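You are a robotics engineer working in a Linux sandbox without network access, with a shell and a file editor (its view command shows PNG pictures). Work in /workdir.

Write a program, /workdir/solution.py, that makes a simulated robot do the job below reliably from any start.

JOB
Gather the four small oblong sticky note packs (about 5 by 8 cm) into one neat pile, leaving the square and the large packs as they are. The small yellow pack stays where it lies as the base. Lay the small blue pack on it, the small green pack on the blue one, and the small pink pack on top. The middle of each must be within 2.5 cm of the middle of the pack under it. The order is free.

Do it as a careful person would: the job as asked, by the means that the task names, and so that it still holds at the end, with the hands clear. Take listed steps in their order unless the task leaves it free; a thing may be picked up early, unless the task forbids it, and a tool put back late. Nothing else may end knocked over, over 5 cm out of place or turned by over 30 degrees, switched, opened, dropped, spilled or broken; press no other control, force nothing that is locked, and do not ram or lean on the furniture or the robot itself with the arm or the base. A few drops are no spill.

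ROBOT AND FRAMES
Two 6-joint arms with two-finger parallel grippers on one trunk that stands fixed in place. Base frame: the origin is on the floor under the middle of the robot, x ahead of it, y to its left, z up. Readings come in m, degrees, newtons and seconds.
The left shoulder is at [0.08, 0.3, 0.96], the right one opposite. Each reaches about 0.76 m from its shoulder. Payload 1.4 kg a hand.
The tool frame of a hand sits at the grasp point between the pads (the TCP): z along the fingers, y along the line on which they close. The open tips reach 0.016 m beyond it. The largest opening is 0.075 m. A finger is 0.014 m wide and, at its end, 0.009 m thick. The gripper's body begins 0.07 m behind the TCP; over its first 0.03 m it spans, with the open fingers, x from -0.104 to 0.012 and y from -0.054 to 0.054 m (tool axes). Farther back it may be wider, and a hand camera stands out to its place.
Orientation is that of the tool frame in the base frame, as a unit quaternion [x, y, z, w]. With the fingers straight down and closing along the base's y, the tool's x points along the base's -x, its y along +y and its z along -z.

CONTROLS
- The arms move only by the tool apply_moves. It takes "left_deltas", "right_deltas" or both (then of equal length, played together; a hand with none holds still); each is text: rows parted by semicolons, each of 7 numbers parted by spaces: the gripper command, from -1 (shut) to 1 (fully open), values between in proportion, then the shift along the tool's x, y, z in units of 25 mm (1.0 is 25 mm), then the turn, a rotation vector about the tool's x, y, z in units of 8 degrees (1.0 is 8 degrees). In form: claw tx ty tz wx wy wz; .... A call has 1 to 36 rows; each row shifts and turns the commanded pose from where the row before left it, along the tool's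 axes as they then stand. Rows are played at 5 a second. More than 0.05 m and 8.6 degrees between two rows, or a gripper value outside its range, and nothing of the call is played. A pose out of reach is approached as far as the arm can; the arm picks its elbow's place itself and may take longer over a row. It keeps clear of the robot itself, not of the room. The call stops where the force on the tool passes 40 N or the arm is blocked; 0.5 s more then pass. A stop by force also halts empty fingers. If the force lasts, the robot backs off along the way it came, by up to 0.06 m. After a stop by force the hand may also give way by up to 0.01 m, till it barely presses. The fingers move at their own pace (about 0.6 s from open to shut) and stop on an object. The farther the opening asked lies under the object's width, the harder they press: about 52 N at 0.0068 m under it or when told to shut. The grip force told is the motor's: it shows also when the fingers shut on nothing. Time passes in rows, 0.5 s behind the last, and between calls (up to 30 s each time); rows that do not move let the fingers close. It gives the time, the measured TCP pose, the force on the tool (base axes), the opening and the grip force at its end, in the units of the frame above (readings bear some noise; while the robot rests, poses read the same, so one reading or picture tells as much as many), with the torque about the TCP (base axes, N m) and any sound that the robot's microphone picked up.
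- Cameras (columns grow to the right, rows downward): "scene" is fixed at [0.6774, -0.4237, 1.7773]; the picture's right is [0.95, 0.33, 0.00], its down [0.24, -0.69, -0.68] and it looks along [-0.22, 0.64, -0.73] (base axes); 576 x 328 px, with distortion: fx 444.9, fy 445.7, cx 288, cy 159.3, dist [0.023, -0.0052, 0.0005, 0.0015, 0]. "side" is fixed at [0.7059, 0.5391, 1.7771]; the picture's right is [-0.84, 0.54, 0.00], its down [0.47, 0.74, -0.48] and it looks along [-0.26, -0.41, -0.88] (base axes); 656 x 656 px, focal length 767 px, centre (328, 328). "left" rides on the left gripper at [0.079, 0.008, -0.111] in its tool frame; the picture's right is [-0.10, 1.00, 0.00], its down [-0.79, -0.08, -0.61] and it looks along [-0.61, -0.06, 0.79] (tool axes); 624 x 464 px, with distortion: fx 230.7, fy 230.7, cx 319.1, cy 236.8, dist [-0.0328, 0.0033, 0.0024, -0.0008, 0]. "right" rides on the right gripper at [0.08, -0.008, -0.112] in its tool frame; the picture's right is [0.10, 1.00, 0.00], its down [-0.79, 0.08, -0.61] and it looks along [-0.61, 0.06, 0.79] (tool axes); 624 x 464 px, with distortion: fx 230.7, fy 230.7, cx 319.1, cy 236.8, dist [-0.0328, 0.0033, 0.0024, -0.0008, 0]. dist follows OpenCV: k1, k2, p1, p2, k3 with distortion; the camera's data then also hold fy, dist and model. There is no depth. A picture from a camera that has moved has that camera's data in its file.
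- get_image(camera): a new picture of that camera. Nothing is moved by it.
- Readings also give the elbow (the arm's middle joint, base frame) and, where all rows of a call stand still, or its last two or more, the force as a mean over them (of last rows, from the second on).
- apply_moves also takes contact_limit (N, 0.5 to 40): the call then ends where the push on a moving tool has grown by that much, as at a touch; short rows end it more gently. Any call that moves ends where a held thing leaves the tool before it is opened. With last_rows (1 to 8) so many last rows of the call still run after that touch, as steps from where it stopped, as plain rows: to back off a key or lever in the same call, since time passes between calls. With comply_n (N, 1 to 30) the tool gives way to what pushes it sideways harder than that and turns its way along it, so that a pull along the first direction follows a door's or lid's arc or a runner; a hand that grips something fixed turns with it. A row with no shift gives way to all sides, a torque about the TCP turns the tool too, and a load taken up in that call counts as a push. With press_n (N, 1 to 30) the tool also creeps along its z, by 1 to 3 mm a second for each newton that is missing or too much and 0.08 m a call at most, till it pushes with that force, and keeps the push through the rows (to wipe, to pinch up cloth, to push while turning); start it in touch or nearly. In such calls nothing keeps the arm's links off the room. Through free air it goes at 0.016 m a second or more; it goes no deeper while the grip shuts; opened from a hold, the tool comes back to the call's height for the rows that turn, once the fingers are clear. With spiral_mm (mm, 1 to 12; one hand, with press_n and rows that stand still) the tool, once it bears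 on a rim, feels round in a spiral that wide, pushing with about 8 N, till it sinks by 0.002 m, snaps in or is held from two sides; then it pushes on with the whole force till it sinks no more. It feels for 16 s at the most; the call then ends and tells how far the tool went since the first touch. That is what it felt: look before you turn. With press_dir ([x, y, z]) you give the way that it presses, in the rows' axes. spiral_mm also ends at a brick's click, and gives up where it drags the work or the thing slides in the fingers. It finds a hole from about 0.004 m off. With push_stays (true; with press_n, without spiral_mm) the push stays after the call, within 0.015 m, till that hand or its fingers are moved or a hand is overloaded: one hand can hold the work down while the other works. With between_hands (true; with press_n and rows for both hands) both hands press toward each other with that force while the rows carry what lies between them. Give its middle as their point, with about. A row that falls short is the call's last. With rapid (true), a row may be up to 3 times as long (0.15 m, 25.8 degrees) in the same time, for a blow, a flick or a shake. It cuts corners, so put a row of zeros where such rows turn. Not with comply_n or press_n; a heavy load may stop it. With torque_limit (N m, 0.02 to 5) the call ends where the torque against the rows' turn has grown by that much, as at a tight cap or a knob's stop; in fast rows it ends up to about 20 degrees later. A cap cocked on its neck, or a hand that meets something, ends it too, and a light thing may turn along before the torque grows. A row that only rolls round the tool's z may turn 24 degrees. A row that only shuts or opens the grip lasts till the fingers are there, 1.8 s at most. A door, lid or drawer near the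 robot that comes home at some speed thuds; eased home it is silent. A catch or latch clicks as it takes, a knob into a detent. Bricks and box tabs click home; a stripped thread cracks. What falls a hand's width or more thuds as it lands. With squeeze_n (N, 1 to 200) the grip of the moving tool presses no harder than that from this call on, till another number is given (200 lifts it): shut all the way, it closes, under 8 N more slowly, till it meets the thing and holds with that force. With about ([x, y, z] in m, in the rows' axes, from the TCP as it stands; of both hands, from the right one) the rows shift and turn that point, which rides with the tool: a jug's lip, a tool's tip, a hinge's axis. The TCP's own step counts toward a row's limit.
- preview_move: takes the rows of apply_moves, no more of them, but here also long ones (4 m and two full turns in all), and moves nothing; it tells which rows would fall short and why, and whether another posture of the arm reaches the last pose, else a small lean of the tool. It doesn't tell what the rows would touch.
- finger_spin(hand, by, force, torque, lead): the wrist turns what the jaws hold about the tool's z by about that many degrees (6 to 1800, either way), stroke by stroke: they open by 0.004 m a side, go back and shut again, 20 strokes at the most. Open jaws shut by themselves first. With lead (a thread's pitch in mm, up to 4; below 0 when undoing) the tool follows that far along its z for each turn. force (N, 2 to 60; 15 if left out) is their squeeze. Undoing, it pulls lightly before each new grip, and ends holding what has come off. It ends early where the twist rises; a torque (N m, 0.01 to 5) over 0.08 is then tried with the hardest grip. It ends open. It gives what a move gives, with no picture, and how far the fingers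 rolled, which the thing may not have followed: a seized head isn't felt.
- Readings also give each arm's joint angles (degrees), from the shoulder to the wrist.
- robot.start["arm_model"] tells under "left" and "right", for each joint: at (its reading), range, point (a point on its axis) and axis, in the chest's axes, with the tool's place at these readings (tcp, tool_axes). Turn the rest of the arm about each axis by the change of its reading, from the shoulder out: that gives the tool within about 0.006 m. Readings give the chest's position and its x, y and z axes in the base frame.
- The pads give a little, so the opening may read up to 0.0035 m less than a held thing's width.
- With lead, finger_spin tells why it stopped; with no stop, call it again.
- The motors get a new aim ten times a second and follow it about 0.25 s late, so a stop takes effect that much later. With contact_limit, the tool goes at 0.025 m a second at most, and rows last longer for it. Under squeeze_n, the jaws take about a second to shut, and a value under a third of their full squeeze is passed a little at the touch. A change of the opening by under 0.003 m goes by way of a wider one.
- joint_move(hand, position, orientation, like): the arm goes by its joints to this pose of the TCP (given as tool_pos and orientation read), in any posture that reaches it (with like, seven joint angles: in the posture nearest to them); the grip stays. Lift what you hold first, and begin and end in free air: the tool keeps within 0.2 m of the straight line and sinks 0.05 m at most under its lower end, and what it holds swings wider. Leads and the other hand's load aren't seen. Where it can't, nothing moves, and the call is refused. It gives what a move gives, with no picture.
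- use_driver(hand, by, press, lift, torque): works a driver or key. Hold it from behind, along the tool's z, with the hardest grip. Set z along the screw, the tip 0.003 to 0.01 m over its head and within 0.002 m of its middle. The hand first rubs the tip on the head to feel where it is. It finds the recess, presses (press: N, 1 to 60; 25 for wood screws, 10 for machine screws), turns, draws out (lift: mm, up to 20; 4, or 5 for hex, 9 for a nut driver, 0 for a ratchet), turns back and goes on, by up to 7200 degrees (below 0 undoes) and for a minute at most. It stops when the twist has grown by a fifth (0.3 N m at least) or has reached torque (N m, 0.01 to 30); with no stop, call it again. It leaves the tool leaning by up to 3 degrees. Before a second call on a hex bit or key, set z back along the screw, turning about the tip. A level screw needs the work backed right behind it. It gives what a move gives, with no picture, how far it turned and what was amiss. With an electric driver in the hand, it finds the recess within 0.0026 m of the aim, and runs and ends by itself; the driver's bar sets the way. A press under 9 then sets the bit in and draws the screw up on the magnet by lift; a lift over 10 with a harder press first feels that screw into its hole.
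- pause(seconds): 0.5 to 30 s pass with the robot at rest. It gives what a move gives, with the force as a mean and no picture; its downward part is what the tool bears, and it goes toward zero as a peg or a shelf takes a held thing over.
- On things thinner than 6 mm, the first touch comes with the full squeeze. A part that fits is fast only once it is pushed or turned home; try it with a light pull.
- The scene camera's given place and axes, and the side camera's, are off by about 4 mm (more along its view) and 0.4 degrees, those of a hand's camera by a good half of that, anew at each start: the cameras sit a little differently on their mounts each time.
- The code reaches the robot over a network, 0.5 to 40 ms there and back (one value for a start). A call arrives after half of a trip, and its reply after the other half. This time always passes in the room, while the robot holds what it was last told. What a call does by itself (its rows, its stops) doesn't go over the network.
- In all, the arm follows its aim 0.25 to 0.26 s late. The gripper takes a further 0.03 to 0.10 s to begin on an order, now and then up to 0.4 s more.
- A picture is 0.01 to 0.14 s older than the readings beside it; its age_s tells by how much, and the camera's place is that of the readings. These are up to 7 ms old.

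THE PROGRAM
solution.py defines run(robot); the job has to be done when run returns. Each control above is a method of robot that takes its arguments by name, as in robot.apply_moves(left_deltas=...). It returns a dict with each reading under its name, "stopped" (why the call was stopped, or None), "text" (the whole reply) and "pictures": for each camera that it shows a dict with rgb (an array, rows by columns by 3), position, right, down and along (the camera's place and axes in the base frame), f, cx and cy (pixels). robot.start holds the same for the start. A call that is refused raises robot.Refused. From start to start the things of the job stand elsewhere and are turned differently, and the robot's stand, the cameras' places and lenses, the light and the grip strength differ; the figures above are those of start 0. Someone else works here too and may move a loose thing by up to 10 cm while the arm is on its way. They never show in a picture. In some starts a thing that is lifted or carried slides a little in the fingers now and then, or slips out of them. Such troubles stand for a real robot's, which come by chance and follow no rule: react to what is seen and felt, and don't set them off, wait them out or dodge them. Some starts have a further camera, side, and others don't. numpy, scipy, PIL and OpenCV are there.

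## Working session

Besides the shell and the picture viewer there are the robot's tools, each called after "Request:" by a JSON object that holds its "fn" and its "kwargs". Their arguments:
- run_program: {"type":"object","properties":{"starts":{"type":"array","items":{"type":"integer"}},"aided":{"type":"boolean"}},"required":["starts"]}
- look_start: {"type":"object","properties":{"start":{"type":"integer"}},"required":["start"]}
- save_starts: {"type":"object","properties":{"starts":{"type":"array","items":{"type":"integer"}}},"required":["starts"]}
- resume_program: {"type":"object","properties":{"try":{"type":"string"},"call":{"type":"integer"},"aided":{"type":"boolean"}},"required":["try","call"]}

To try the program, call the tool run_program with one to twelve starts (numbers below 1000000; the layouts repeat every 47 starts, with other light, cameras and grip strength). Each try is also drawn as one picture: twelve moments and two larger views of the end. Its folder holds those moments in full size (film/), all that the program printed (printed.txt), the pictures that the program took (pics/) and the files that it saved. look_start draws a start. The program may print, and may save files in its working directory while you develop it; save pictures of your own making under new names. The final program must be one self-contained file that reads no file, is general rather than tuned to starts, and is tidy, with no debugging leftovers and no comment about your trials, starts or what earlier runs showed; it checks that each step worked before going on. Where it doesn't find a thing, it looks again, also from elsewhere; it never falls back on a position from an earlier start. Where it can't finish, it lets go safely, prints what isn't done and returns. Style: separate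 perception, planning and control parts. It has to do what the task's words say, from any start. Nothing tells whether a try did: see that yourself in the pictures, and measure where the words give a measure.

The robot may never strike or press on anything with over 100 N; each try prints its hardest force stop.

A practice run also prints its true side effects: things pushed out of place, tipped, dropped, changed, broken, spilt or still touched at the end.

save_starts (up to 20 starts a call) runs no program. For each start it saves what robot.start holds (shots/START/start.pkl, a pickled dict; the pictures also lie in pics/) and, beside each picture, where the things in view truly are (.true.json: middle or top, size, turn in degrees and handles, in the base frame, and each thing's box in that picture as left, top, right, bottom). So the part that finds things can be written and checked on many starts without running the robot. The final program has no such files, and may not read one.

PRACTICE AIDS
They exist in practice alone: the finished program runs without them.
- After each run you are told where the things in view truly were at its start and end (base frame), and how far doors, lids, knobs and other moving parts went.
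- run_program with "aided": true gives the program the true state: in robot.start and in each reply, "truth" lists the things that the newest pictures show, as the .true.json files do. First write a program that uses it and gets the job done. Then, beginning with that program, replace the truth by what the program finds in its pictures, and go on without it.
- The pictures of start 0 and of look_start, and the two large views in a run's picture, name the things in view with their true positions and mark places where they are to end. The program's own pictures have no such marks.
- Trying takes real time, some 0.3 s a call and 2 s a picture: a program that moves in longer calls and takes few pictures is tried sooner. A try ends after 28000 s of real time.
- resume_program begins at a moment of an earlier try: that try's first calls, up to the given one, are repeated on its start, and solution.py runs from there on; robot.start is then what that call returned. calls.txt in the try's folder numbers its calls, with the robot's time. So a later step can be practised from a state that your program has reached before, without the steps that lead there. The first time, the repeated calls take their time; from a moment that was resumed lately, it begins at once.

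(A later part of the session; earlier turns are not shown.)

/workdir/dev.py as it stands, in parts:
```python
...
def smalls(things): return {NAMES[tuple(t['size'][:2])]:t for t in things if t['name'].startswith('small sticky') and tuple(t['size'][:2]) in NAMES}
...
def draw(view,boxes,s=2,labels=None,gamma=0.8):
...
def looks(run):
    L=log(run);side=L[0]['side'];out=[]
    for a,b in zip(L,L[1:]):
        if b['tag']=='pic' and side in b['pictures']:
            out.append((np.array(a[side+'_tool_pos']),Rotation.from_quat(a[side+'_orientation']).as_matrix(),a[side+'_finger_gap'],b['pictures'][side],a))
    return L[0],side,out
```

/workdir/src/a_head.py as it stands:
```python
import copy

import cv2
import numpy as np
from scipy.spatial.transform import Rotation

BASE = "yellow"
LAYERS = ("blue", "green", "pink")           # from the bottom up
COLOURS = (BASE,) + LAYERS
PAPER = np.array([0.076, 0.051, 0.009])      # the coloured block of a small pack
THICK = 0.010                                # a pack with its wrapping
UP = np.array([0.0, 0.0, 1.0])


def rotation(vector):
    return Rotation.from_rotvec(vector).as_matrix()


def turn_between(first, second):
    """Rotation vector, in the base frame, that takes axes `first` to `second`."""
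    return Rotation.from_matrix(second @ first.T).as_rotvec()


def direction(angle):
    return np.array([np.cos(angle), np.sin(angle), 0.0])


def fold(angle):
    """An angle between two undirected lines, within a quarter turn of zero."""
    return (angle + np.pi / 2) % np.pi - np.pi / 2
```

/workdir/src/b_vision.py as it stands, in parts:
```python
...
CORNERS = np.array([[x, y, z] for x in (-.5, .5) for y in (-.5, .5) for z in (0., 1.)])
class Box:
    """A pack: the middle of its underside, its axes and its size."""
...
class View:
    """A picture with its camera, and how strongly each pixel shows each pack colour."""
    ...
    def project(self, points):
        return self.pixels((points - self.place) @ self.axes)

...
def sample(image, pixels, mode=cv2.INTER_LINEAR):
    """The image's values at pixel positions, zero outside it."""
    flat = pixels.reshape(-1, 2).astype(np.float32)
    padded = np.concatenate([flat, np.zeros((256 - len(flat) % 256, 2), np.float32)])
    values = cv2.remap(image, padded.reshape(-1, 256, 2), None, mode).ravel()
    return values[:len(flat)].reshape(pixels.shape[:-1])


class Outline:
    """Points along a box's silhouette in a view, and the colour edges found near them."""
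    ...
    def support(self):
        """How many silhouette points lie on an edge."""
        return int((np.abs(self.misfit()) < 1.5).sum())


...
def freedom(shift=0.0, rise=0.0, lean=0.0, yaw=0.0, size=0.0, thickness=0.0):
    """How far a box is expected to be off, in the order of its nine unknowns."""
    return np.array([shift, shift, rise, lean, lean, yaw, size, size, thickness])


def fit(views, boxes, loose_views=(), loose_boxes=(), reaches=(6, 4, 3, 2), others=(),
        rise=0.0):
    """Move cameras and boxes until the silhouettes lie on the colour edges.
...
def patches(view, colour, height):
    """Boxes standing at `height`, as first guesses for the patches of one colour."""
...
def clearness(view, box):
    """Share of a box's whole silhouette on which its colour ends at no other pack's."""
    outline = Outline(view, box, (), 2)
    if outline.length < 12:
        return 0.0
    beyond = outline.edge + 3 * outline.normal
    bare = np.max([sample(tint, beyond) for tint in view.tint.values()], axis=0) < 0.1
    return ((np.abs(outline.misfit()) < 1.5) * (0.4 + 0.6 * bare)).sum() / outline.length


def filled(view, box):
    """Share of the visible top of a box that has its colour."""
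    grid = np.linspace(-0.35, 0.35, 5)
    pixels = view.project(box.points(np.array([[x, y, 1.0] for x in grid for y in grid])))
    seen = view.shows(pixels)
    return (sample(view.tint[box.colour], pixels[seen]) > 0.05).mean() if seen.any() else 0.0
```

View /workdir/m.png

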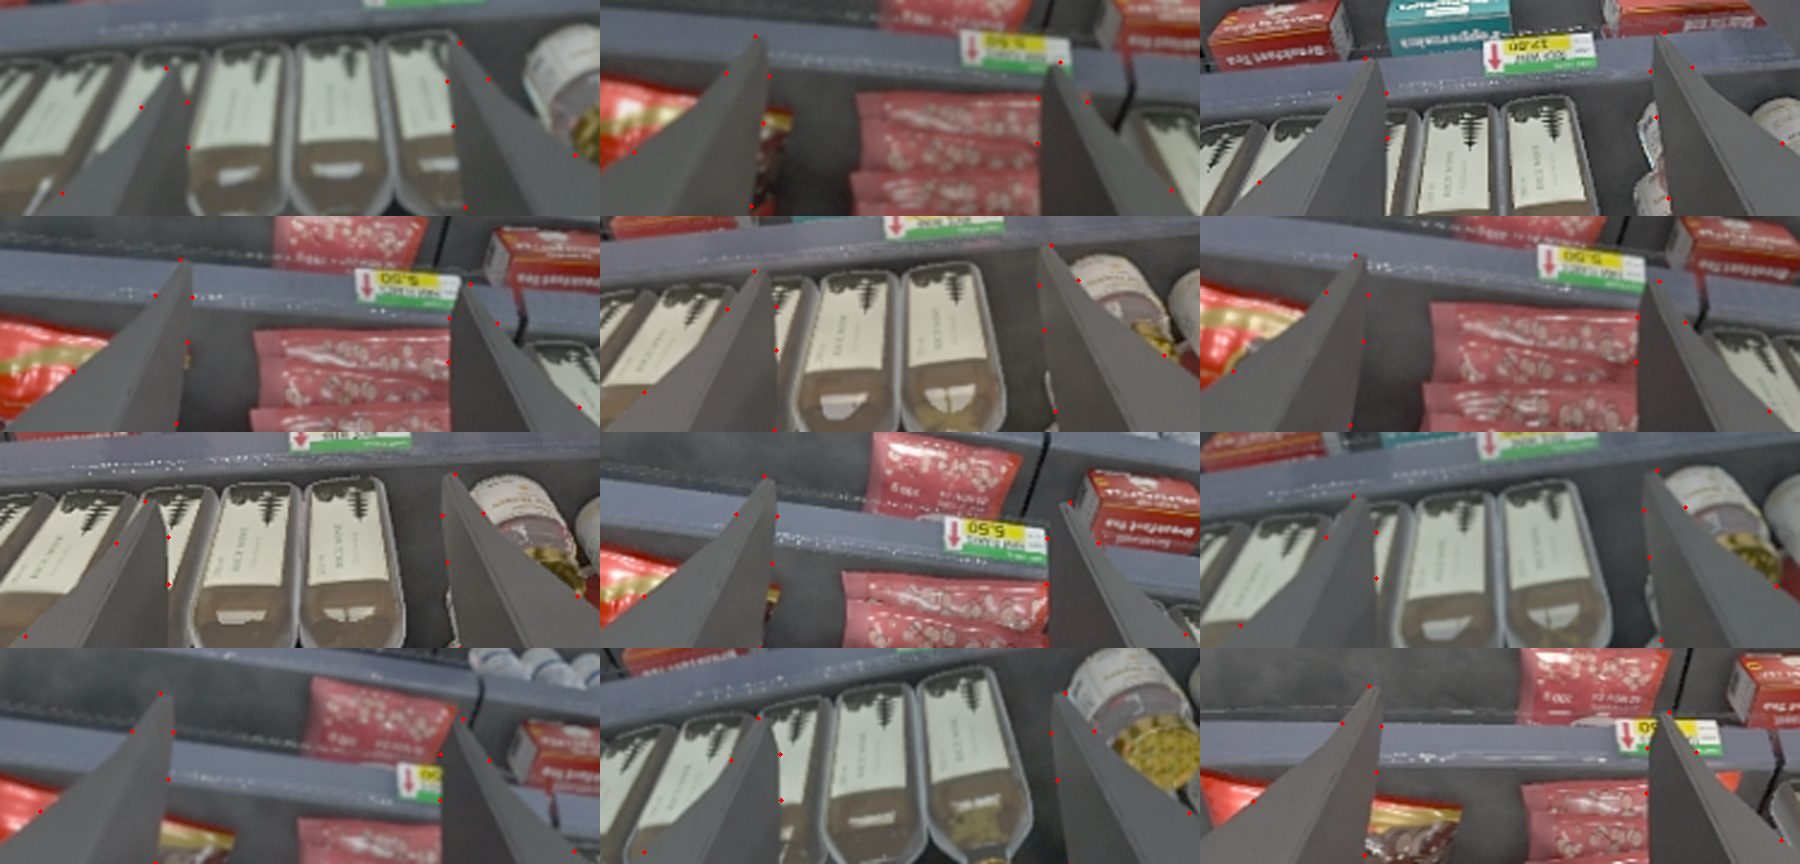

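```bash
cd /workdir; cat > src/c_scene.py <<'E'

# ---------------------------------------------------------------------------
# Perception: the hand in its own picture, and the map of the shelf
# ---------------------------------------------------------------------------

# Two edges of a finger in tool axes, with y counted outward from its pad.
FINGER_EDGES = (np.array([[-6.3, 0, 14], [-14.8, 0, 4], [-27.2, 0, -15], [-40.6, 0, -35]]) / 1000,
                np.array([[7, 2.4, 12], [7, 5, -6], [7, 14.9, -35]]) / 1000)
FINGER_HULL = np.array([[8, -2, 19], [8, 5, 19], [-9, -2, 19], [-18, -2, 4], [-60, -2, -55],
                        [9, 30, -55], [9, -2, -55]]) / 1000

FIXED_CAMERA_ERROR = np.array([0.005] * 3 + [np.radians(0.5)] * 3)
HAND_CAMERA_ERROR = np.array([0.006] * 3 + [np.radians(3.0)] * 3)


def on_fingers(shape, pose, gap):
    """A shape placed on each of the two fingers, in the base frame."""
    return [pose.apply((shape + [0, gap / 2, 0]) * [1, side, 1]) for side in (-1, 1)]


def mask_fingers(view, pose, gap):
    for hull in on_fingers(FINGER_HULL, pose, gap):
        cv2.fillConvexPoly(view.free, cv2.convexHull(view.project(hull).astype(np.int32)), 0)


def mount_error(shots):
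    """How far the hand camera sits from its given place, in tool axes.

    Found by laying the fingers' known edges on the pictures: (view, pose, gap) each.
    """
    edges = []
    for view, pose, gap in shots:
        grey = cv2.GaussianBlur(np.sqrt(view.rgb.mean(2)), (0, 0), 0.8)
        lines = [line for edge in FINGER_EDGES for line in on_fingers(edge, pose, gap)]
        share = (np.arange(6)[:, None] + 0.5) / 6
        pieces = [(a, b) for line in lines for a, b in zip(line, line[1:])]
        points = np.concatenate([a + share * (b - a) for a, b in pieces])
        along = np.repeat([view.project(b) - view.project(a) for a, b in pieces], 6, axis=0)
        edges.append((points, along / np.linalg.norm(along, axis=1, keepdims=True),
                      cv2.Sobel(grey, -1, 1, 0) / 8, cv2.Sobel(grey, -1, 0, 1) / 8))
    best = np.zeros(3)
    for step, count in ((0.0012, 6), (0.0003, 4)):
        line = np.arange(-count, count + 1) * step
        shifts = best + np.stack(np.meshgrid(line, line, line), -1).reshape(-1, 3)
        score = np.zeros(len(shifts))
        for (view, pose, _), (points, along, across, down) in zip(shots, edges):
            pixels = view.project(points - (shifts @ pose.axes.T)[:, None])
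            slope = sample(across, pixels) * along[:, 1] - sample(down, pixels) * along[:, 0]
            score += np.sqrt(np.abs(slope) + 0.002).mean(1)
        best = shifts[(score * (1 - 0.004 * ((shifts / 0.0025) ** 2).sum(1))).argmax()]
    return best


def align(view, boxes, shift, turn, tries):
    """Coarse search for the camera pose under which the boxes cover their colours."""
    inner = np.array([[x, y, 0.7] for x in (-.33, 0, .33) for y in (-.28, .28)])
    outer = np.array([[.68, 0, 1], [-.68, 0, 1], [0, .75, 1], [0, -.75, 1]])
    weights = np.array([1.0] * len(inner) + [-0.8] * len(outer))
    masks = {colour: cv2.GaussianBlur(np.clip(tint / 0.1 - 0.3, 0, 1), (0, 0), 2)
             for colour, tint in view.tint.items()}
    random = np.random.default_rng(0)
    start = np.array([shift, shift, 0.7 * shift, turn, turn, turn])
    draws = random.normal(size=(tries, 6)) * start
    draws[0] = 0
    for narrowing in (0.4, 0.3, 0.2, 0.12, 0.07, 0.04, None):
        axes = rotation(draws[:, 3:]) @ view.axes
        score = -0.25 * ((draws / start) ** 2).sum(1)
        for box in boxes:
            points = box.points(np.concatenate([inner, outer])) - view.place
            pixels = view.pixels((points - draws[:, None, :3]) @ axes)
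            score += sample(masks[box.colour], pixels) @ weights
        elite = draws[np.argsort(-score)[:tries // 50]]
        if narrowing:
            draws = np.repeat(elite, 50, axis=0)
            draws[np.arange(len(draws)) % 50 > 0] += (
                random.normal(size=(len(elite) * 49, 6)) * start * narrowing)
    view.place = view.place + elite[0, :3]
    view.axes = rotation(elite[0, 3:]) @ view.axes


def candidates(view, height, colours=COLOURS):
    """Boxes of any size that fit the view's colour patches, with how clearly they do."""
    found = []
    for colour in colours:
        for box in patches(view, colour, height):
            fit([view], [box], (), [(box, freedom(0.01, yaw=0.3, size=0.01))], (4, 3, 2))
            if box.size[1] > box.size[0]:
                box.axes, box.size = box.axes @ rotation(UP * np.pi / 2), box.size[[1, 0, 2]]
            found.append((clearness(view, box) * filled(view, box), box))
    return sorted(found, key=lambda pair: -pair[0])


def smallness(box, scale=1.0, spread=0.005):
    """1 for a box with just the outline of a small pack, falling to 0 for others."""
    return np.exp(-0.5 * (((box.size[:2] * scale - PAPER[:2]) / spread) ** 2).sum())


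def shelf_height(views, guess):
    """The height at which most colours show a patch with the size of a small pack."""
    heights = guess + np.arange(-0.2, 0.2, 0.004)
    votes = np.zeros(len(heights))
    for view in views:
        found = candidates(view, guess)
        scales = (view.place[2] - heights) / (view.place[2] - guess)
        for colour in COLOURS:
            votes += [max([clear * smallness(box, scale, 0.004) for clear, box in found
                           if box.colour == colour], default=0) for scale in scales]
    return heights[votes.argmax()] if votes.max() > 0.5 else None


def overlap(first, second):
    """Share of the smaller of two outlines that the other covers."""
    shapes = [cv2.convexHull((box.points(CORNERS)[:, :2] * 1000).astype(np.float32))
              for box in (first, second)]
    return cv2.intersectConvexConvex(*shapes)[0] / min(cv2.contourArea(s) for s in shapes)


def sort_out(views, height):
    """The small pack of each colour, as far as seen, and the other packs."""
    found = [pair for view in views for pair in candidates(view, height) if pair[0] > 0.4]
    small, others = {}, []
    for colour in COLOURS:
        rated = [(clear ** 2 * smallness(box), box) for clear, box in found if box.colour == colour]
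        merit, box = max(rated, key=lambda pair: pair[0], default=(0, None))
        if merit > 0.2:
            small[colour] = Box(colour, box.foot, box.axes, PAPER)
    for _, box in sorted(found, key=lambda pair: -pair[0] ** 2 * pair[1].size[:2].prod()):
        if all(overlap(box, known) < (0.3 if known.colour == box.colour else 0.7)
               for known in others + list(small.values())):
            others.append(box)
    return small, others

E
cat >> src/a_head.py <<'E'

class Pose:
    """Place and axes of a tool frame."""

    def __init__(self, place, axes):
        self.place, self.axes = np.array(place, float), np.array(axes, float)

    def apply(self, points):
        return self.place + np.asarray(points) @ self.axes.T

    def shifted(self, offset):
        return Pose(self.place + offset, self.axes)

E
sed -i 's/if outline.length < 12:/if outline.length < 8:/' src/b_vision.py
cat > t5.py <<'E'
from dev import *
np.set_printoptions(suppress=True,linewidth=150)
ims=[]
for run in sys.argv[1:]:
    s,side,LK=looks(run);T=smalls(s['truth']);t0=time.time()
    F=[View(s['pictures']['scene'])]
    h=shelf_height(F,0.96);small,others=sort_out(F,h)
    V=[View(l[3]) for l in LK];PS=[Pose(l[0],l[1]) for l in LK]
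    me=mount_error([(V[k],PS[k],LK[k][2]) for k in range(3)])
    print(run,'h',round(h,3),list(small),len(others),'mount',(me*1000).round(1),(mount_error([(V[k],PS[k],LK[k][2]) for k in range(3,6)])*1000).round(1),time.time()-t0)
    for v,p,l in zip(V,PS,LK): v.place=v.place+p.axes@me;mask_fingers(v,p,l[2])
    R0=[Pose(v.place,v.axes) for v in V]
    B=list(small.values())+others
    align(V[0],B,0.03,np.radians(3),5000)
    fit([V[0]],list(small.values()),[(V[0],HAND_CAMERA_ERROR*3)],[(b,freedom(0.003,yaw=0.03)) for b in small.values()],(10,8,6,4,3,2),others)
    small,others=sort_out([V[0]],h);B=list(small.values())+others
    print(list(small),[(b.colour,(b.size*1000).round().tolist()) for b in others],time.time()-t0)
    for v in V[1:]:
        align(v,B,0.02,np.radians(3),3000)
        fit([v],B,[(v,HAND_CAMERA_ERROR*3)],(),(8,6,4,3,2))
    fit(V,B,[(v,HAND_CAMERA_ERROR) for v in V],[(b,freedom(0.005,yaw=0.05)) for b in small.values()]+[(b,freedom(0.01,0.005,0,0.1,0.01,0.008)) for b in others],(6,4,3,3,2,2))
    print([(b.colour,(b.size*1000).round().tolist(),round(float(b.foot[2]-h)*1000)) for b in others],time.time()-t0)
    # rigid 2d alignment to truth
    A=np.array([small[c].foot[:2] for c in small]);Bt=np.array([T[c]['centre'][:2] for c in small])
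    a=A-A.mean(0);b=Bt-Bt.mean(0);ang=np.arctan2((a[:,0]*b[:,1]-a[:,1]*b[:,0]).sum(),(a*b).sum());Rz=rotation(UP*ang)
    tr=np.r_[Bt.mean(0),0.9205]-Rz@np.r_[A.mean(0),h]
    print('resid',((a@Rz[:2,:2].T-b)*1000).round(1).tolist(),'yaw',[round(float(np.degrees(fold(small[c].yaw+ang-np.radians(T[c]['yaw'])))),1) for c in small])
    for v,r,p,l in zip(V,R0,PS,LK):
        dR=Rz@v.axes@r.axes.T;tcp=Rz@v.place+tr+dR@(p.place-r.place)
        rv=np.degrees(Rotation.from_matrix(dR).as_rotvec())
        print('  dp',((tcp-p.place)*1000).round(1),'dr',rv.round(1),'tool',((tcp-p.place)@p.axes*1000).round(1),(rv@p.axes).round(1),np.round(l[4][side+'_joint angles']))
    ims=[draw(V[k],B,1) for k in range(9)]
cv2.imwrite('m.png',np.vstack([np.hstack([i[:300] for i in ims[k:k+3]]) for k in range(0,9,3)]))
E
python t5.py 005_start0 005_start27 005_start43
```

```text
005_start0 h 0.936 ['yellow', 'blue', 'green', 'pink'] 17 mount [ 4.2 -1.2 -6.3] [ 4.5 -1.2 -5.7] 3.138930082321167
['yellow', 'green', 'pink'] [('yellow', [102.0, 78.0, 9.0]), ('blue', [108.0, 104.0, 9.0]), ('yellow', [76.0, 75.0, 9.0]), ('pink', [120.0, 96.0, 9.0]), ('green', [115.0, 84.0, 9.0]), ('pink', [77.0, 72.0, 9.0]), ('blue', [60.0, 52.0, 9.0])] 5.615501165390015
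[('yellow', [102.0, 76.0, 10.0], -1), ('blue', [108.0, 91.0, 19.0], -2), ('yellow', [76.0, 75.0, 9.0], 0), ('pink', [103.0, 76.0, 18.0], 1), ('green', [100.0, 74.0, 15.0], 0), ('pink', [81.0, 76.0, 4.0], 6), ('blue', [60.0, 52.0, 8.0], 1)] 12.792076587677002
resid [[0.5, 2.0], [-0.7, -3.1], [0.2, 1.2]] yaw [-0.2, -0.4, -0.0]
  dp [-3.3  3.  -0.3] dr [-1.1  0.2  0.6] tool [ 2.9  2.9 -1.7] [ 0.5  0.2 -1.1] [ 2. 36.  0. 38. 71. 90.  0.]
  dp [-3.1  1.9 -1.6] dr [-1.3  0.   0.6] tool [ 3.7  1.  -0.7] [ 0.6 -0.3 -1.2] [-13.  41.   0.  38.  68.  75. -23.]
  dp [-3.4  0.3 -0.5] dr [-0.7  0.4  0.7] tool [ 2.9  0.9 -1.6] [ 0.1  0.5 -0.9] [ 17.  40.   0.  39.  67. 106.  23.]
  dp [-3.9  1.6 -0.1] dr [-0.9  0.2  0.7] tool [ 3.4  1.5 -1.9] [ 0.4  0.2 -1. ] [ 2. 40.  0. 50. 59. 91.  0.]
  dp [-3.6  1.4 -1.1] dr [-1.   0.1  0.9] tool [ 2.   3.4 -0.2] [-0.   0.7 -1.1] [  8.  41.   0.  50.  62. 118.  44.]
  dp [-3.5  1.7 -0.6] dr [-0.8  0.2  0.5] tool [ 3.2 -1.4 -1.8] [ 0.2 -0.4 -0.8] [ -3.  41.   0.  51.  61.  62. -44.]
  dp [-4.5  3.3 -1.2] dr [-1.   0.4  0.4] tool [ 4.2  3.1 -2.4] [ 0.4  0.3 -1. ] [ 2. 24.  0. 82. 29. 90. -0.]
  dp [-4.   0.3 -1.4] dr [-1.2  0.1  0.3] tool [ 3.8  0.8 -1.9] [ 0.6  0.3 -1. ] [-7. 45.  0. 47. 41. 90.  0.]
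  dp [-2.8  3.3 -0.7] dr [-0.9 -0.1  1. ] tool [ 3.   3.2 -0. ] [ 0.6 -0.1 -1.2] [ 2. 43.  0. 44. 78. 90. -0.]
005_start27 h 0.944 ['yellow', 'blue', 'green', 'pink'] 22 mount [2.4 0.3 0.9] [2.4 0.3 0. ] 2.4831883907318115
['yellow', 'pink'] [('yellow', [111.0, 82.0, 9.0]), ('yellow', [80.0, 79.0, 9.0]), ('blue', [109.0, 91.0, 9.0]), ('pink', [121.0, 86.0, 9.0]), ('pink', [93.0, 86.0, 9.0]), ('yellow', [95.0, 76.0, 9.0]), ('blue', [110.0, 94.0, 9.0]), ('yellow', [110.0, 83.0, 9.0]), ('blue', [76.0, 31.0, 9.0]), ('green', [77.0, 72.0, 9.0])] 4.913570880889893
[('yellow', [108.0, 80.0, 6.0], 12), ('yellow', [78.0, 78.0, 9.0], -1), ('blue', [109.0, 93.0, 6.0], -1), ('pink', [120.0, 92.0, 4.0], -2), ('pink', [97.0, 88.0, 5.0], -2), ('yellow', [98.0, 77.0, 8.0], 1), ('blue', [102.0, 81.0, 19.0], 1), ('yellow', [106.0, 87.0, 4.0], 3), ('blue', [76.0, 35.0, 6.0], 1), ('green', [80.0, 70.0, 18.0], 1)] 13.661257028579712
resid [[2.5, -2.4], [-2.5, 2.4]] yaw [-1.1, -0.3]
  dp [-2.4 -4.6  0.8] dr [ 2.  -0.6  1.2] tool [ 1.9 -4.3 -2.3] [-2.3 -0.8  0.1] [ 6. 36.  0. 36. 71. 90.  0.]
  dp [-4.1 -3.5  5. ] dr [1.9 0.5 1.5] tool [ 0.  -3.9 -6.2] [-2.3  0.7 -0.1] [ 20.  39.   0.  42.  66. 105.  23.]
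  dp [-2.1 -0.7 -2.1] dr [ 1.4 -1.4  0.5] tool [ 3.1 -0.   0.4] [-1.  -1.8  0.2] [ -9.  41.   0.  39.  68.  74. -23.]
  dp [-3.  -3.8  2.9] dr [ 1.6 -0.7  0.9] tool [ 1.4 -3.4 -4.3] [-1.8 -0.9 -0. ] [ 6. 40.  0. 50. 59. 89. -0.]
  dp [-1.7  1.3  0.7] dr [ 1.  -1.4  0.3] tool [-0.4  2.2 -0.6] [ 0.2 -1.6 -0.5] [  0.  41.   0.  51.  62.  62. -44.]
  dp [-2.9 -0.5  0.7] dr [ 1.3 -0.1  0.5] tool [ 1.1 -2.2 -1.7] [-1.1  0.8  0.3] [ 12.  40.   0.  52.  60. 118.  43.]
  dp [-3.8 -1.3  1.7] dr [ 0.7 -0.3  1.1] tool [ 1.5 -0.9 -4. ] [-1.2 -0.3 -0.3] [ 6. 24.  0. 82. 28. 90.  0.]
  dp [-2.8 -3.8  2.3] dr [ 0.6 -0.1  1. ] tool [ 0.9 -2.9 -4.4] [-1.1 -0.3 -0.3] [15. 44.  0. 48. 40. 89. -0.]
  dp [-2.1 -0.9 -0.1] dr [ 2.1 -0.5  0.7] tool [ 2.1 -0.7 -0.5] [-2.1 -0.8 -0.2] [ 6. 43.  0. 44. 79. 90. -0.]
005_start43 h 0.98 ['yellow', 'blue', 'green', 'pink'] 14 mount [ 0.  -2.1 -2.4] [ 0.  -2.1 -1.5] 3.423626184463501
['yellow', 'blue', 'green'] [('yellow', [102.0, 77.0, 9.0]), ('blue', [110.0, 102.0, 9.0]), ('yellow', [76.0, 74.0, 9.0]), ('pink', [121.0, 85.0, 9.0]), ('pink', [77.0, 76.0, 9.0]), ('green', [108.0, 84.0, 9.0]), ('blue', [75.0, 28.0, 9.0])] 5.448141813278198
[('yellow', [102.0, 76.0, 10.0], -1), ('blue', [109.0, 91.0, 15.0], 1), ('yellow', [76.0, 75.0, 9.0], 0), ('pink', [104.0, 71.0, 18.0], 3), ('pink', [76.0, 75.0, 10.0], 1), ('green', [101.0, 71.0, 16.0], 1), ('blue', [77.0, 31.0, 7.0], 2)] 11.888083219528198
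resid [[1.2, 1.5], [-1.7, -1.5], [0.5, -0.0]] yaw [-0.2, 0.1, 0.0]
  dp [-3.2  0.  -7.3] dr [0.5 2.6 1.2] tool [ 6.9 -0.4  4.1] [-0.9  2.7 -0.9] [ 8. 36.  0. 37. 70. 90. -0.]
  dp [-3.4 -3.5 -7.7] dr [0.1 3.1 1.4] tool [ 6.1 -4.6  5. ] [ 0.   2.9 -1.7] [ -7.  41.   0.  39.  67.  74. -23.]
  dp [-2.2  2.  -6.1] dr [1.  1.9 1.2] tool [5.2 2.2 3.7] [-1.7  1.8 -0.3] [ 23.  40.   0.  40.  67. 106.  23.]
  dp [-3.8 -0.8 -5.4] dr [0.8 2.7 1.2] tool [ 5.9 -1.3  2.8] [-0.9  2.8 -0.8] [ 8. 39.  0. 52. 58. 90. -0.]
  dp [-1.   0.2 -4.6] dr [0.7 2.  1.3] tool [3.4 0.8 3.2] [-2.2  1.1  0. ] [ 14.  40.   0.  52.  61. 118.  43.]
  dp [-2.4 -1.1 -6.6] dr [1.2 3.1 1. ] tool [ 4.5 -2.7  4.8] [ 0.8  2.8 -1.9] [  2.  41.   0.  51.  62.  62. -44.]
  dp [-2.7  0.8 -9. ] dr [0.3 2.9 1.2] tool [8.3 0.3 4.4] [-0.8  3.  -0.9] [ 8. 24.  0. 82. 28. 90. -1.]
  dp [-2.3 -4.2 -9.2] dr [-0.3  3.   1.1] tool [ 8.3 -4.2  4.6] [-0.7  3.1 -0.9] [-1. 45.  0. 48. 40. 90. -0.]
  dp [-3.4  1.2 -2.9] dr [1.1 2.5 1.1] tool [4.1 0.7 2. ] [-0.9  2.6 -0.8] [ 8. 44.  0. 43. 79. 90. -0.]
```

View /workdir/m.png

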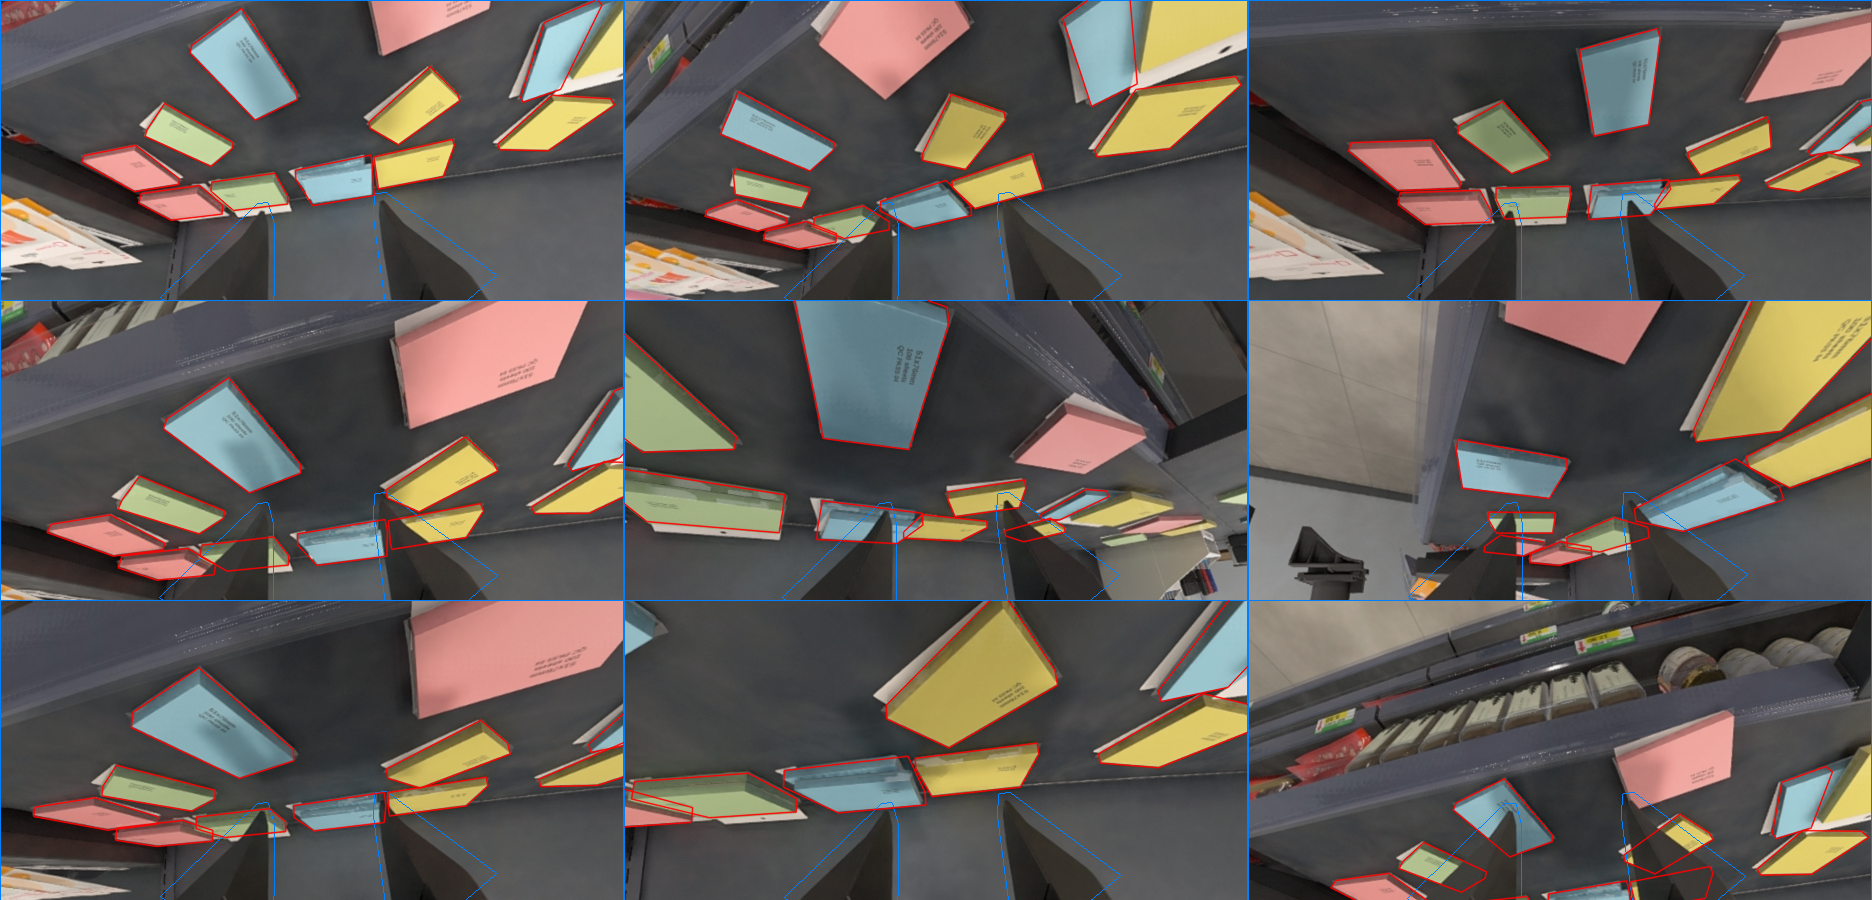

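```bash
cd /workdir; cat > src/e_kin.py <<'E'

# ---------------------------------------------------------------------------
# Planning: what the arm can reach
# ---------------------------------------------------------------------------

OPEN = 0.075
TIP = np.array([0.006, 0.0, 0.016])          # the fingers' lowest point when they lean


class Stance:
    """The hand with level jaws: where its fingertips are, which way and how far it leans."""

    def __init__(self, tip, heading, tilt):
        self.tip, self.heading, self.tilt = np.array(tip, float), heading, tilt

    @classmethod
    def of(cls, pose):
        heading = np.arctan2(-pose.axes[0, 1], pose.axes[1, 1])
        fingers = pose.axes[:, 2]
        return cls(pose.apply(TIP), heading, np.arctan2(fingers @ direction(heading), -fingers[2]))

    @property
    def pose(self):
        fingers = np.sin(self.tilt) * direction(self.heading) - np.cos(self.tilt) * UP
        jaws = direction(self.heading + np.pi / 2)
        axes = np.column_stack([np.cross(jaws, fingers), jaws, fingers])
        return Pose(self.tip - axes @ TIP, axes)

    def raised(self, height):
        return Stance(self.tip + UP * height, self.heading, self.tilt)

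    def toward(self, other, share):
        return Stance(self.tip + share * (other.tip - self.tip),
                      self.heading + share * (other.heading - self.heading),
                      self.tilt + share * (other.tilt - self.tilt))


class Reach:
    """Closed-form inverse kinematics of one arm, with its lengths from the robot's model."""

    def __init__(self, start, side):
        model = start["arm_model"][side]
        point, axis = np.array(model["point"]), np.array(model["axis"])
        tool_axes = np.array(model["tool_axes"]).T
        self.origin = np.array(start["chest position"]) + [point[0, 0], point[0, 1], point[1, 2]]
        self.shoulder = np.linalg.norm((point[1] - point[0])[:2])
        upper, fore = point[3] - point[1], point[4] - point[3]
        self.upper, self.fore = np.linalg.norm(upper), np.linalg.norm(fore)
        wrist = point[5] + axis[5] * ((point[6] - point[5]) @ axis[5])
        self.link = np.linalg.norm(wrist - point[4])
        self.wrist = (wrist - model["tcp"]) @ tool_axes
        self.elbow_zero = np.radians(model["at"][3]) - np.arccos(
            upper @ fore / (self.upper * self.fore))
        self.pitch_limit = np.radians(model["range"][4][1] - 3)
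        self.swing_limit = np.radians(model["range"][5][1] - 90 - 5)
        self.roll_limit = np.radians(model["range"][6][1] - 5)

    def bearing(self, place):
        return np.arctan2(place[1] - self.origin[1], place[0] - self.origin[0])

    def distance(self, place):
        return np.hypot(*(place[:2] - self.origin[:2])) - self.shoulder

    def slack(self, pose):
        """Room left to the nearest limit, in metres (a radian counts as 0.1 m); negative if none."""
        wrist = pose.apply(self.wrist)
        out = direction(self.bearing(wrist))
        fingers = pose.axes[:, 2]
        swing = np.arcsin(fingers[1] * out[0] - fingers[0] * out[1])
        lean = np.arctan2(fingers @ out, -fingers[2])
        unrolled = -np.cos(lean) * out - np.sin(lean) * UP
        roll = np.arccos(np.clip(pose.axes[:, 0] @ unrolled, -1, 1))
        ahead = self.distance(wrist) - self.link * np.sin(lean)
        above = wrist[2] - self.origin[2] + self.link * np.cos(lean)
        span = np.hypot(ahead, above)
        stretch = self.upper + self.fore - 0.004 - span
        if stretch < 0:
            return stretch
        bend = np.arccos((span ** 2 - self.upper ** 2 - self.fore ** 2)
                         / (2 * self.upper * self.fore))
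        shoulder = np.arctan2(ahead, above) - np.arctan2(
            self.fore * np.sin(bend), self.upper + self.fore * np.cos(bend))
        pitch = np.pi - lean - shoulder - bend - self.elbow_zero
        return min(stretch, 0.1 * (self.pitch_limit - abs(pitch)),
                   0.1 * (self.swing_limit - abs(swing)), 0.1 * (self.roll_limit - roll))

E
cat > src/g_arm.py <<'E'

# ---------------------------------------------------------------------------
# Control: moving one arm
# ---------------------------------------------------------------------------

class Arm:
    """One arm, commanded in the frame of the map.

    `offset` and `twist` say how far the hand truly is from its reading, as last seen.
    """

    def __init__(self, robot, side):
        self.robot, self.side = robot, side
        self.reach = Reach(robot.start, side)
        self.reading = robot.start
        self.offset, self.twist = np.zeros(3), np.eye(3)
        self.aim = self.read_pose        # where the present command leaves the tool in free air
        self.opening = OPEN

    @property
    def read_pose(self):
        return Pose(self.reading[self.side + "_tool_pos"],
                    Rotation.from_quat(self.reading[self.side + "_orientation"]).as_matrix())

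    @property
    def pose(self):
        return self._true(self.read_pose)

    @property
    def stance(self):
        return Stance.of(self.pose)

    @property
    def gap(self):
        return self.reading[self.side + "_finger_gap"]

    def _true(self, pose):
        return Pose(pose.place + self.offset, self.twist @ pose.axes)

    def _as_read(self, pose):
        return Pose(pose.place - self.offset, self.twist.T @ pose.axes)

    def seen_at(self, pose):
        self.offset = pose.place - self.read_pose.place
        self.twist = pose.axes @ self.read_pose.axes.T

    def slack(self, stance):
        return self.reach.slack(self._as_read(stance.pose))

    def move(self, *stances, step=0.02, turn=0.1, touching=False, **options):
        """Go through the stances, `step` metres or `turn` radians a row at the most."""
        rows, last = [], Stance.of(self._true(self.aim))
        for stance in stances:
            count = int(max(np.linalg.norm(stance.tip - last.tip) / step, np.hypot(
                stance.heading - last.heading, stance.tilt - last.tilt) / turn)) + 1
            for share in np.arange(1, count + 1) / count:
                rows += self._rows_to(self._as_read(last.toward(stance, share).pose))
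            last = stance
        self._play(rows, **options)
        if not touching:
            self.aim = self.read_pose

    def settle(self, stance, tolerance=0.002, tries=3, **options):
        """Move to a stance and take up what the joints' friction leaves over."""
        for _ in range(tries):
            self.move(stance, **options)
            if np.linalg.norm(self.stance.tip - stance.tip) < tolerance:
                break

    def set_opening(self, opening, rows=1):
        self.opening = opening
        self._play([np.zeros(6)] * rows)

    def _rows_to(self, pose):
        turn = Rotation.from_matrix(self.aim.axes.T @ pose.axes).as_rotvec()
        count = int(max(np.linalg.norm(turn) / 0.14,
                        np.linalg.norm(pose.place - self.aim.place) / 0.045)) + 1
        rows, axes = [], self.aim.axes
        for _ in range(count):
            rows.append(np.concatenate([(pose.place - self.aim.place) @ axes / 0.025,
                                        np.degrees(turn) / 8]) / count)
            axes = axes @ rotation(turn / count)
        self.aim = pose
        return rows

    def _play(self, rows, **options):
        claw = 2 * self.opening / OPEN - 1
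        for first in range(0, len(rows), 36):
            text = "; ".join(" ".join(f"{value:.5f}" for value in (claw, *row))
                             for row in rows[first:first + 36])
            self.reading = self.robot.apply_moves(**{self.side + "_deltas": text}, **options)
            if self.reading["stopped"]:
                self.aim = self.read_pose
                break

E
cat > src/d_eyes.py <<'E'

def search(views, box, others, shift, turn, seeds=(), tries=1500):
    """Slide and turn a box in its own plane to where it best covers its colour."""
    inner = np.array([[x, y, 1.0] for x in (-.42, -.2, 0, .2, .42) for y in (-.38, 0, .38)])
    outer = np.array([[x, y, 1.0] for x in (-.35, 0, .35) for y in (-.72, .72)]
                     + [[x, y, 1.0] for x in (-.65, .65) for y in (-.25, .25)])
    weights = np.array([1.0] * len(inner) + [-0.6] * len(outer))
    local = np.concatenate([inner, outer]) * box.size
    masks = []
    for view in views:
        mask = np.clip(view.tint[box.colour] / 0.1 - 0.3, 0, 1)
        for other in others:
            corners = other.points(CORNERS)
            if other.colour == box.colour and ((corners - view.place) @ view.axes[:, 2]).min() > 0.01:
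                cv2.fillConvexPoly(mask, cv2.convexHull(view.project(corners).astype(np.int32)), 0)
        masks.append(cv2.GaussianBlur(mask, (0, 0), 1))
    random = np.random.default_rng(0)
    start = np.array([shift, shift, turn])
    draws = random.normal(size=(tries, 3)) * start
    draws[0] = 0
    for row, seed in enumerate(seeds[:tries - 1], 1):
        draws[row] = [*((seed.foot - box.foot) @ box.axes)[:2], fold(seed.yaw - box.yaw)]
    for narrowing in (0.012, 0.007, 0.004, 0.002, None):
        flat = local @ rotation(draws[:, 2:] * UP).transpose(0, 2, 1) + draws[:, None] * [1, 1, 0]
        points = box.foot + flat @ box.axes.T
        score = -0.1 * np.linalg.norm(draws / start, axis=1)
        for view, mask in zip(views, masks):
            score += sample(mask, view.project(points)) @ weights
        elite = draws[np.argsort(-score)[:tries // 50]]
        if narrowing:
            draws = np.repeat(elite, 50, axis=0)
            draws[np.arange(len(draws)) % 50 > 0] += (
                random.normal(size=(len(elite) * 49, 3)) * np.array([1, 1, 25]) * narrowing)
    return Box(box.colour, box.foot + box.axes @ (elite[0] * [1, 1, 0]),
               box.axes @ rotation(UP * elite[0, 2]), box.size)


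def agreement(view, box, others):
    """Share of a box's visible silhouette that lies on edges, and the share that is visible."""
    outline = Outline(view, box, others, 2)
    return outline.support() / max(outline.visible, 1), outline.visible / max(outline.length, 1)


class Eyes:
    """Keeps the map of the packs, and the arm's true place in it, up to date."""

    def __init__(self, robot, arm, height, small, others):
        self.robot, self.arm = robot, arm
        self.height, self.small, self.others = height, small, others
        self.mount = np.zeros(3)

    @property
    def boxes(self):
        return list(self.small.values()) + self.others

    def hand_view(self):
        """A new picture from the hand, with its camera where the hand is believed to be."""
        arm = self.arm
        view = View(self.robot.get_image(camera=arm.side)["pictures"][arm.side])
        read, pose = arm.read_pose, arm.pose
        view.place = pose.apply((view.place - read.place) @ read.axes + self.mount)
        view.axes = arm.twist @ view.axes
        mask_fingers(view, pose, arm.gap)
        view.hand = Pose((pose.place - view.place) @ view.axes, view.axes.T @ pose.axes)
        return view

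    @staticmethod
    def hand_in(view):
        return Pose(view.place + view.axes @ view.hand.place, view.axes @ view.hand.axes)
E
cat > exp.py <<'E'

DBG=open('dbg.txt','w')
def say(*a): print(*a,file=DBG,flush=True)
def run(robot):
    np.set_printoptions(suppress=True,precision=4,linewidth=160)
    F=[View(robot.start['pictures']['scene'])]
    h=shelf_height(F,0.96);small,others=sort_out(F,h)
    arm=Arm(robot,'left');eyes=Eyes(robot,arm,h,small,others)
    c=np.mean([b.foot for b in small.values()],0);az=arm.reach.bearing(c)
    arm.move(arm.stance.raised(0.09))
    def at(r,d,z,hd,t): return Stance(arm.reach.origin*[1,1,0]+(r+0.02)*direction(az+np.radians(d))+UP*z,az+np.radians(d+hd),np.radians(t))
    V=[];shots=[]
    for k,st in enumerate([at(0.42,0,1.05,0,28),at(0.45,10,1.04,-10,30),at(0.45,-10,1.04,10,30)]):
        arm.move(st);v=eyes.hand_view();V.append(v);shots.append((copy.copy(v),arm.pose,arm.gap))
    eyes.mount=mount_error(shots);say('mount',eyes.mount)
    for v,(_,p,_) in zip(V,shots):
        v.place=v.place+p.axes@eyes.mount;v.hand.place=(p.place-v.place)@v.axes
    v=V[0];p0=v.place.copy()
    align(v,eyes.boxes,0.03,np.radians(3),5000)
    fit([v],list(small.values()),[(v,HAND_CAMERA_ERROR*3)],[(b,freedom(0.005,yaw=0.03)) for b in small.values()],(10,8,6,4,3,2),others)
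    h+=p0[2]-v.place[2];v.place=p0
    small,others=sort_out([v],h);B=list(small.values())+others
    for v in V[1:]:
        align(v,B,0.008,np.radians(3),2000);fit([v],B,[(v,HAND_CAMERA_ERROR)])
    h+=fit(V,B,[(v,HAND_CAMERA_ERROR) for v in V],[(b,freedom(0.005,yaw=0.05)) for b in small.values()]+[(b,freedom(0.01,0.005,0,0.1,0.01,0.008)) for b in others],(6,4,3,3,2,2),rise=0.005)
    eyes.small,eyes.others,eyes.height=small,others,h
    arm.seen_at(eyes.hand_in(V[-1]));say('h',h,{c:(b.foot,np.degrees(b.yaw)) for c,b in small.items()})
    def tr(): return [(t['centre'],t['yaw'],t['tilt']) for t in arm.reading['truth'] if t['name'].startswith('small')]
    def rep(tag):
        s=arm.stance;say(tag,'tip',((s.tip-UP*h)*1000).round(1),'hd %.1f tilt %.1f roll %.1f'%(np.degrees(s.heading),np.degrees(s.tilt),np.degrees(arm.pose.axes[2,1])),'F',arm.reading['left_force'],'gap',arm.gap,arm.reading['stopped'],'slack %.3f'%arm.slack(s))
    def look(c=None):
        v=eyes.hand_view();B=[b for b in eyes.boxes if c is None or b is not small[c]]
        align(v,B,0.003,np.radians(1),1000);fit([v],B,[(v,HAND_CAMERA_ERROR/2)])
        if c:
            small[c]=search([v],small[c],B,0.02,0.6);fit([v],[small[c]],(),[(small[c],freedom(0.005,yaw=0.1))],others=B)
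            say(c,small[c].foot,np.degrees(small[c].yaw),agreement(v,small[c],B))
        arm.seen_at(eyes.hand_in(v));say('look',(arm.offset*1000).round(1),np.degrees(Rotation.from_matrix(arm.twist).as_rotvec()).round(1));rep('seen');return v
    def twist(c,h0,h1,tilt,gap,depth,move=np.zeros(3),**kw):
        b=small[c];a=arm.reach.bearing(b.foot);s0=Stance(b.foot+UP*0.010,a+np.radians(h0),np.radians(tilt));s1=Stance(s0.tip+move,a+np.radians(h1),np.radians(tilt))
        say('---',c,h0,h1,gap,depth,kw,arm.slack(s0),arm.slack(s1))
        arm.opening=gap;arm.move(s0.raised(0.025));look(c);arm.settle(s0.raised(0.012));rep('hover')
        for d in np.arange(0.006,-depth-1e-6,-0.003): arm.move(s0.raised(d),touching=True,step=0.004);rep('d %.3f'%d)
        look()
        arm.move(s1.raised(-depth),touching=True,step=0.004,turn=0.05,**kw);rep('twisted');say(tr())
        arm.move(s1.raised(0.03),step=0.008);rep('up');look(c);say(tr())
    twist('blue',-22,22,45,0.056,0.006)
    twist('blue',0,0,45,0.02,0.006,np.array([-0.03,0,0]))
    twist('pink',-25,25,36,0.054,0.009)
E
cat src/*.py exp.py > solution.py
```

```text
(no output)
```

Request:
{"fn": "run_program", "kwargs": {"starts": [1], "aided": true}}

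```text
start 1: the program ran to its end; ended at 54 s after 46 calls; force stops 0; side effects: none; picture: runs/006_start1/film.png
truly, at the start (base frame, m): small sticky note pack middle [0.652, 0.181, 0.925], turned -96.0 degrees; small sticky note pack middle [0.687, 0.336, 0.925], turned 72.0 degrees; small sticky note pack middle [0.579, -0.01, 0.925], turned -179.0 degrees; small sticky note pack middle [0.594, 0.335, 0.925], turned -90.0 degrees; bottle cap middle [0.595, 0.315, 0.826], turned -87.0 degrees; bottle cap middle [0.595, 0.251, 0.826], turned -91.0 degrees; bottle cap middle [0.595, 0.188, 0.826], turned -89.0 degrees; face mask pouch middle [0.636, -0.238, 1.003], turned -94.0 degrees; rice wine bottle middle [0.595, 0.315, 0.731], turned -87.0 degrees; face mask pouch middle [0.643, -0.346, 1.001], turned -98.0 degrees; rice wine bottle middle [0.595, 0.251, 0.731], turned -91.0 degrees; bottle cap middle [0.595, 0.124, 0.826], turned -94.0 degrees; bottle cap middle [0.647, 0.208, 0.826], turned -90.0 degrees; rice wine bottle middle [0.595, 0.188, 0.731], turned -89.0 degrees; bottle cap middle [0.647, 0.143, 0.826], turned -86.0 degrees; extra large sticky note pack middle [0.635, 0.486, 0.925], turned -73.0 degrees
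truly, at the end (base frame, m): small sticky note pack middle [0.652, 0.181, 0.925], turned -96.0 degrees; small sticky note pack middle [0.687, 0.336, 0.925], turned 72.0 degrees; small sticky note pack middle [0.579, -0.01, 0.925], turned -179.0 degrees; small sticky note pack middle [0.595, 0.336, 0.925], turned -80.0 degrees; extra large sticky note pack middle [0.635, 0.486, 0.925], turned -73.0 degrees; bottle cap middle [0.595, 0.251, 0.826], turned -91.0 degrees; large sticky note pack middle [0.627, 0.51, 0.935], turned -82.0 degrees; large sticky note pack middle [0.787, 0.344, 0.925], turned -84.0 degrees; bottle cap middle [0.647, 0.208, 0.826], turned -90.0 degrees; bottle cap middle [0.595, 0.188, 0.826], turned -89.0 degrees; square sticky note pack middle [0.741, 0.5, 0.925], turned -105.0 degrees; large sticky note pack middle [0.793, 0.229, 0.935], turned -90.0 degrees; large sticky note pack middle [0.788, 0.222, 0.925], turned -85.0 degrees; bottle cap middle [0.647, 0.143, 0.826], turned -86.0 degrees; bottle cap middle [0.595, 0.124, 0.826], turned -94.0 degrees; face mask pouch middle [0.636, -0.238, 1.003], turned -94.0 degrees
```

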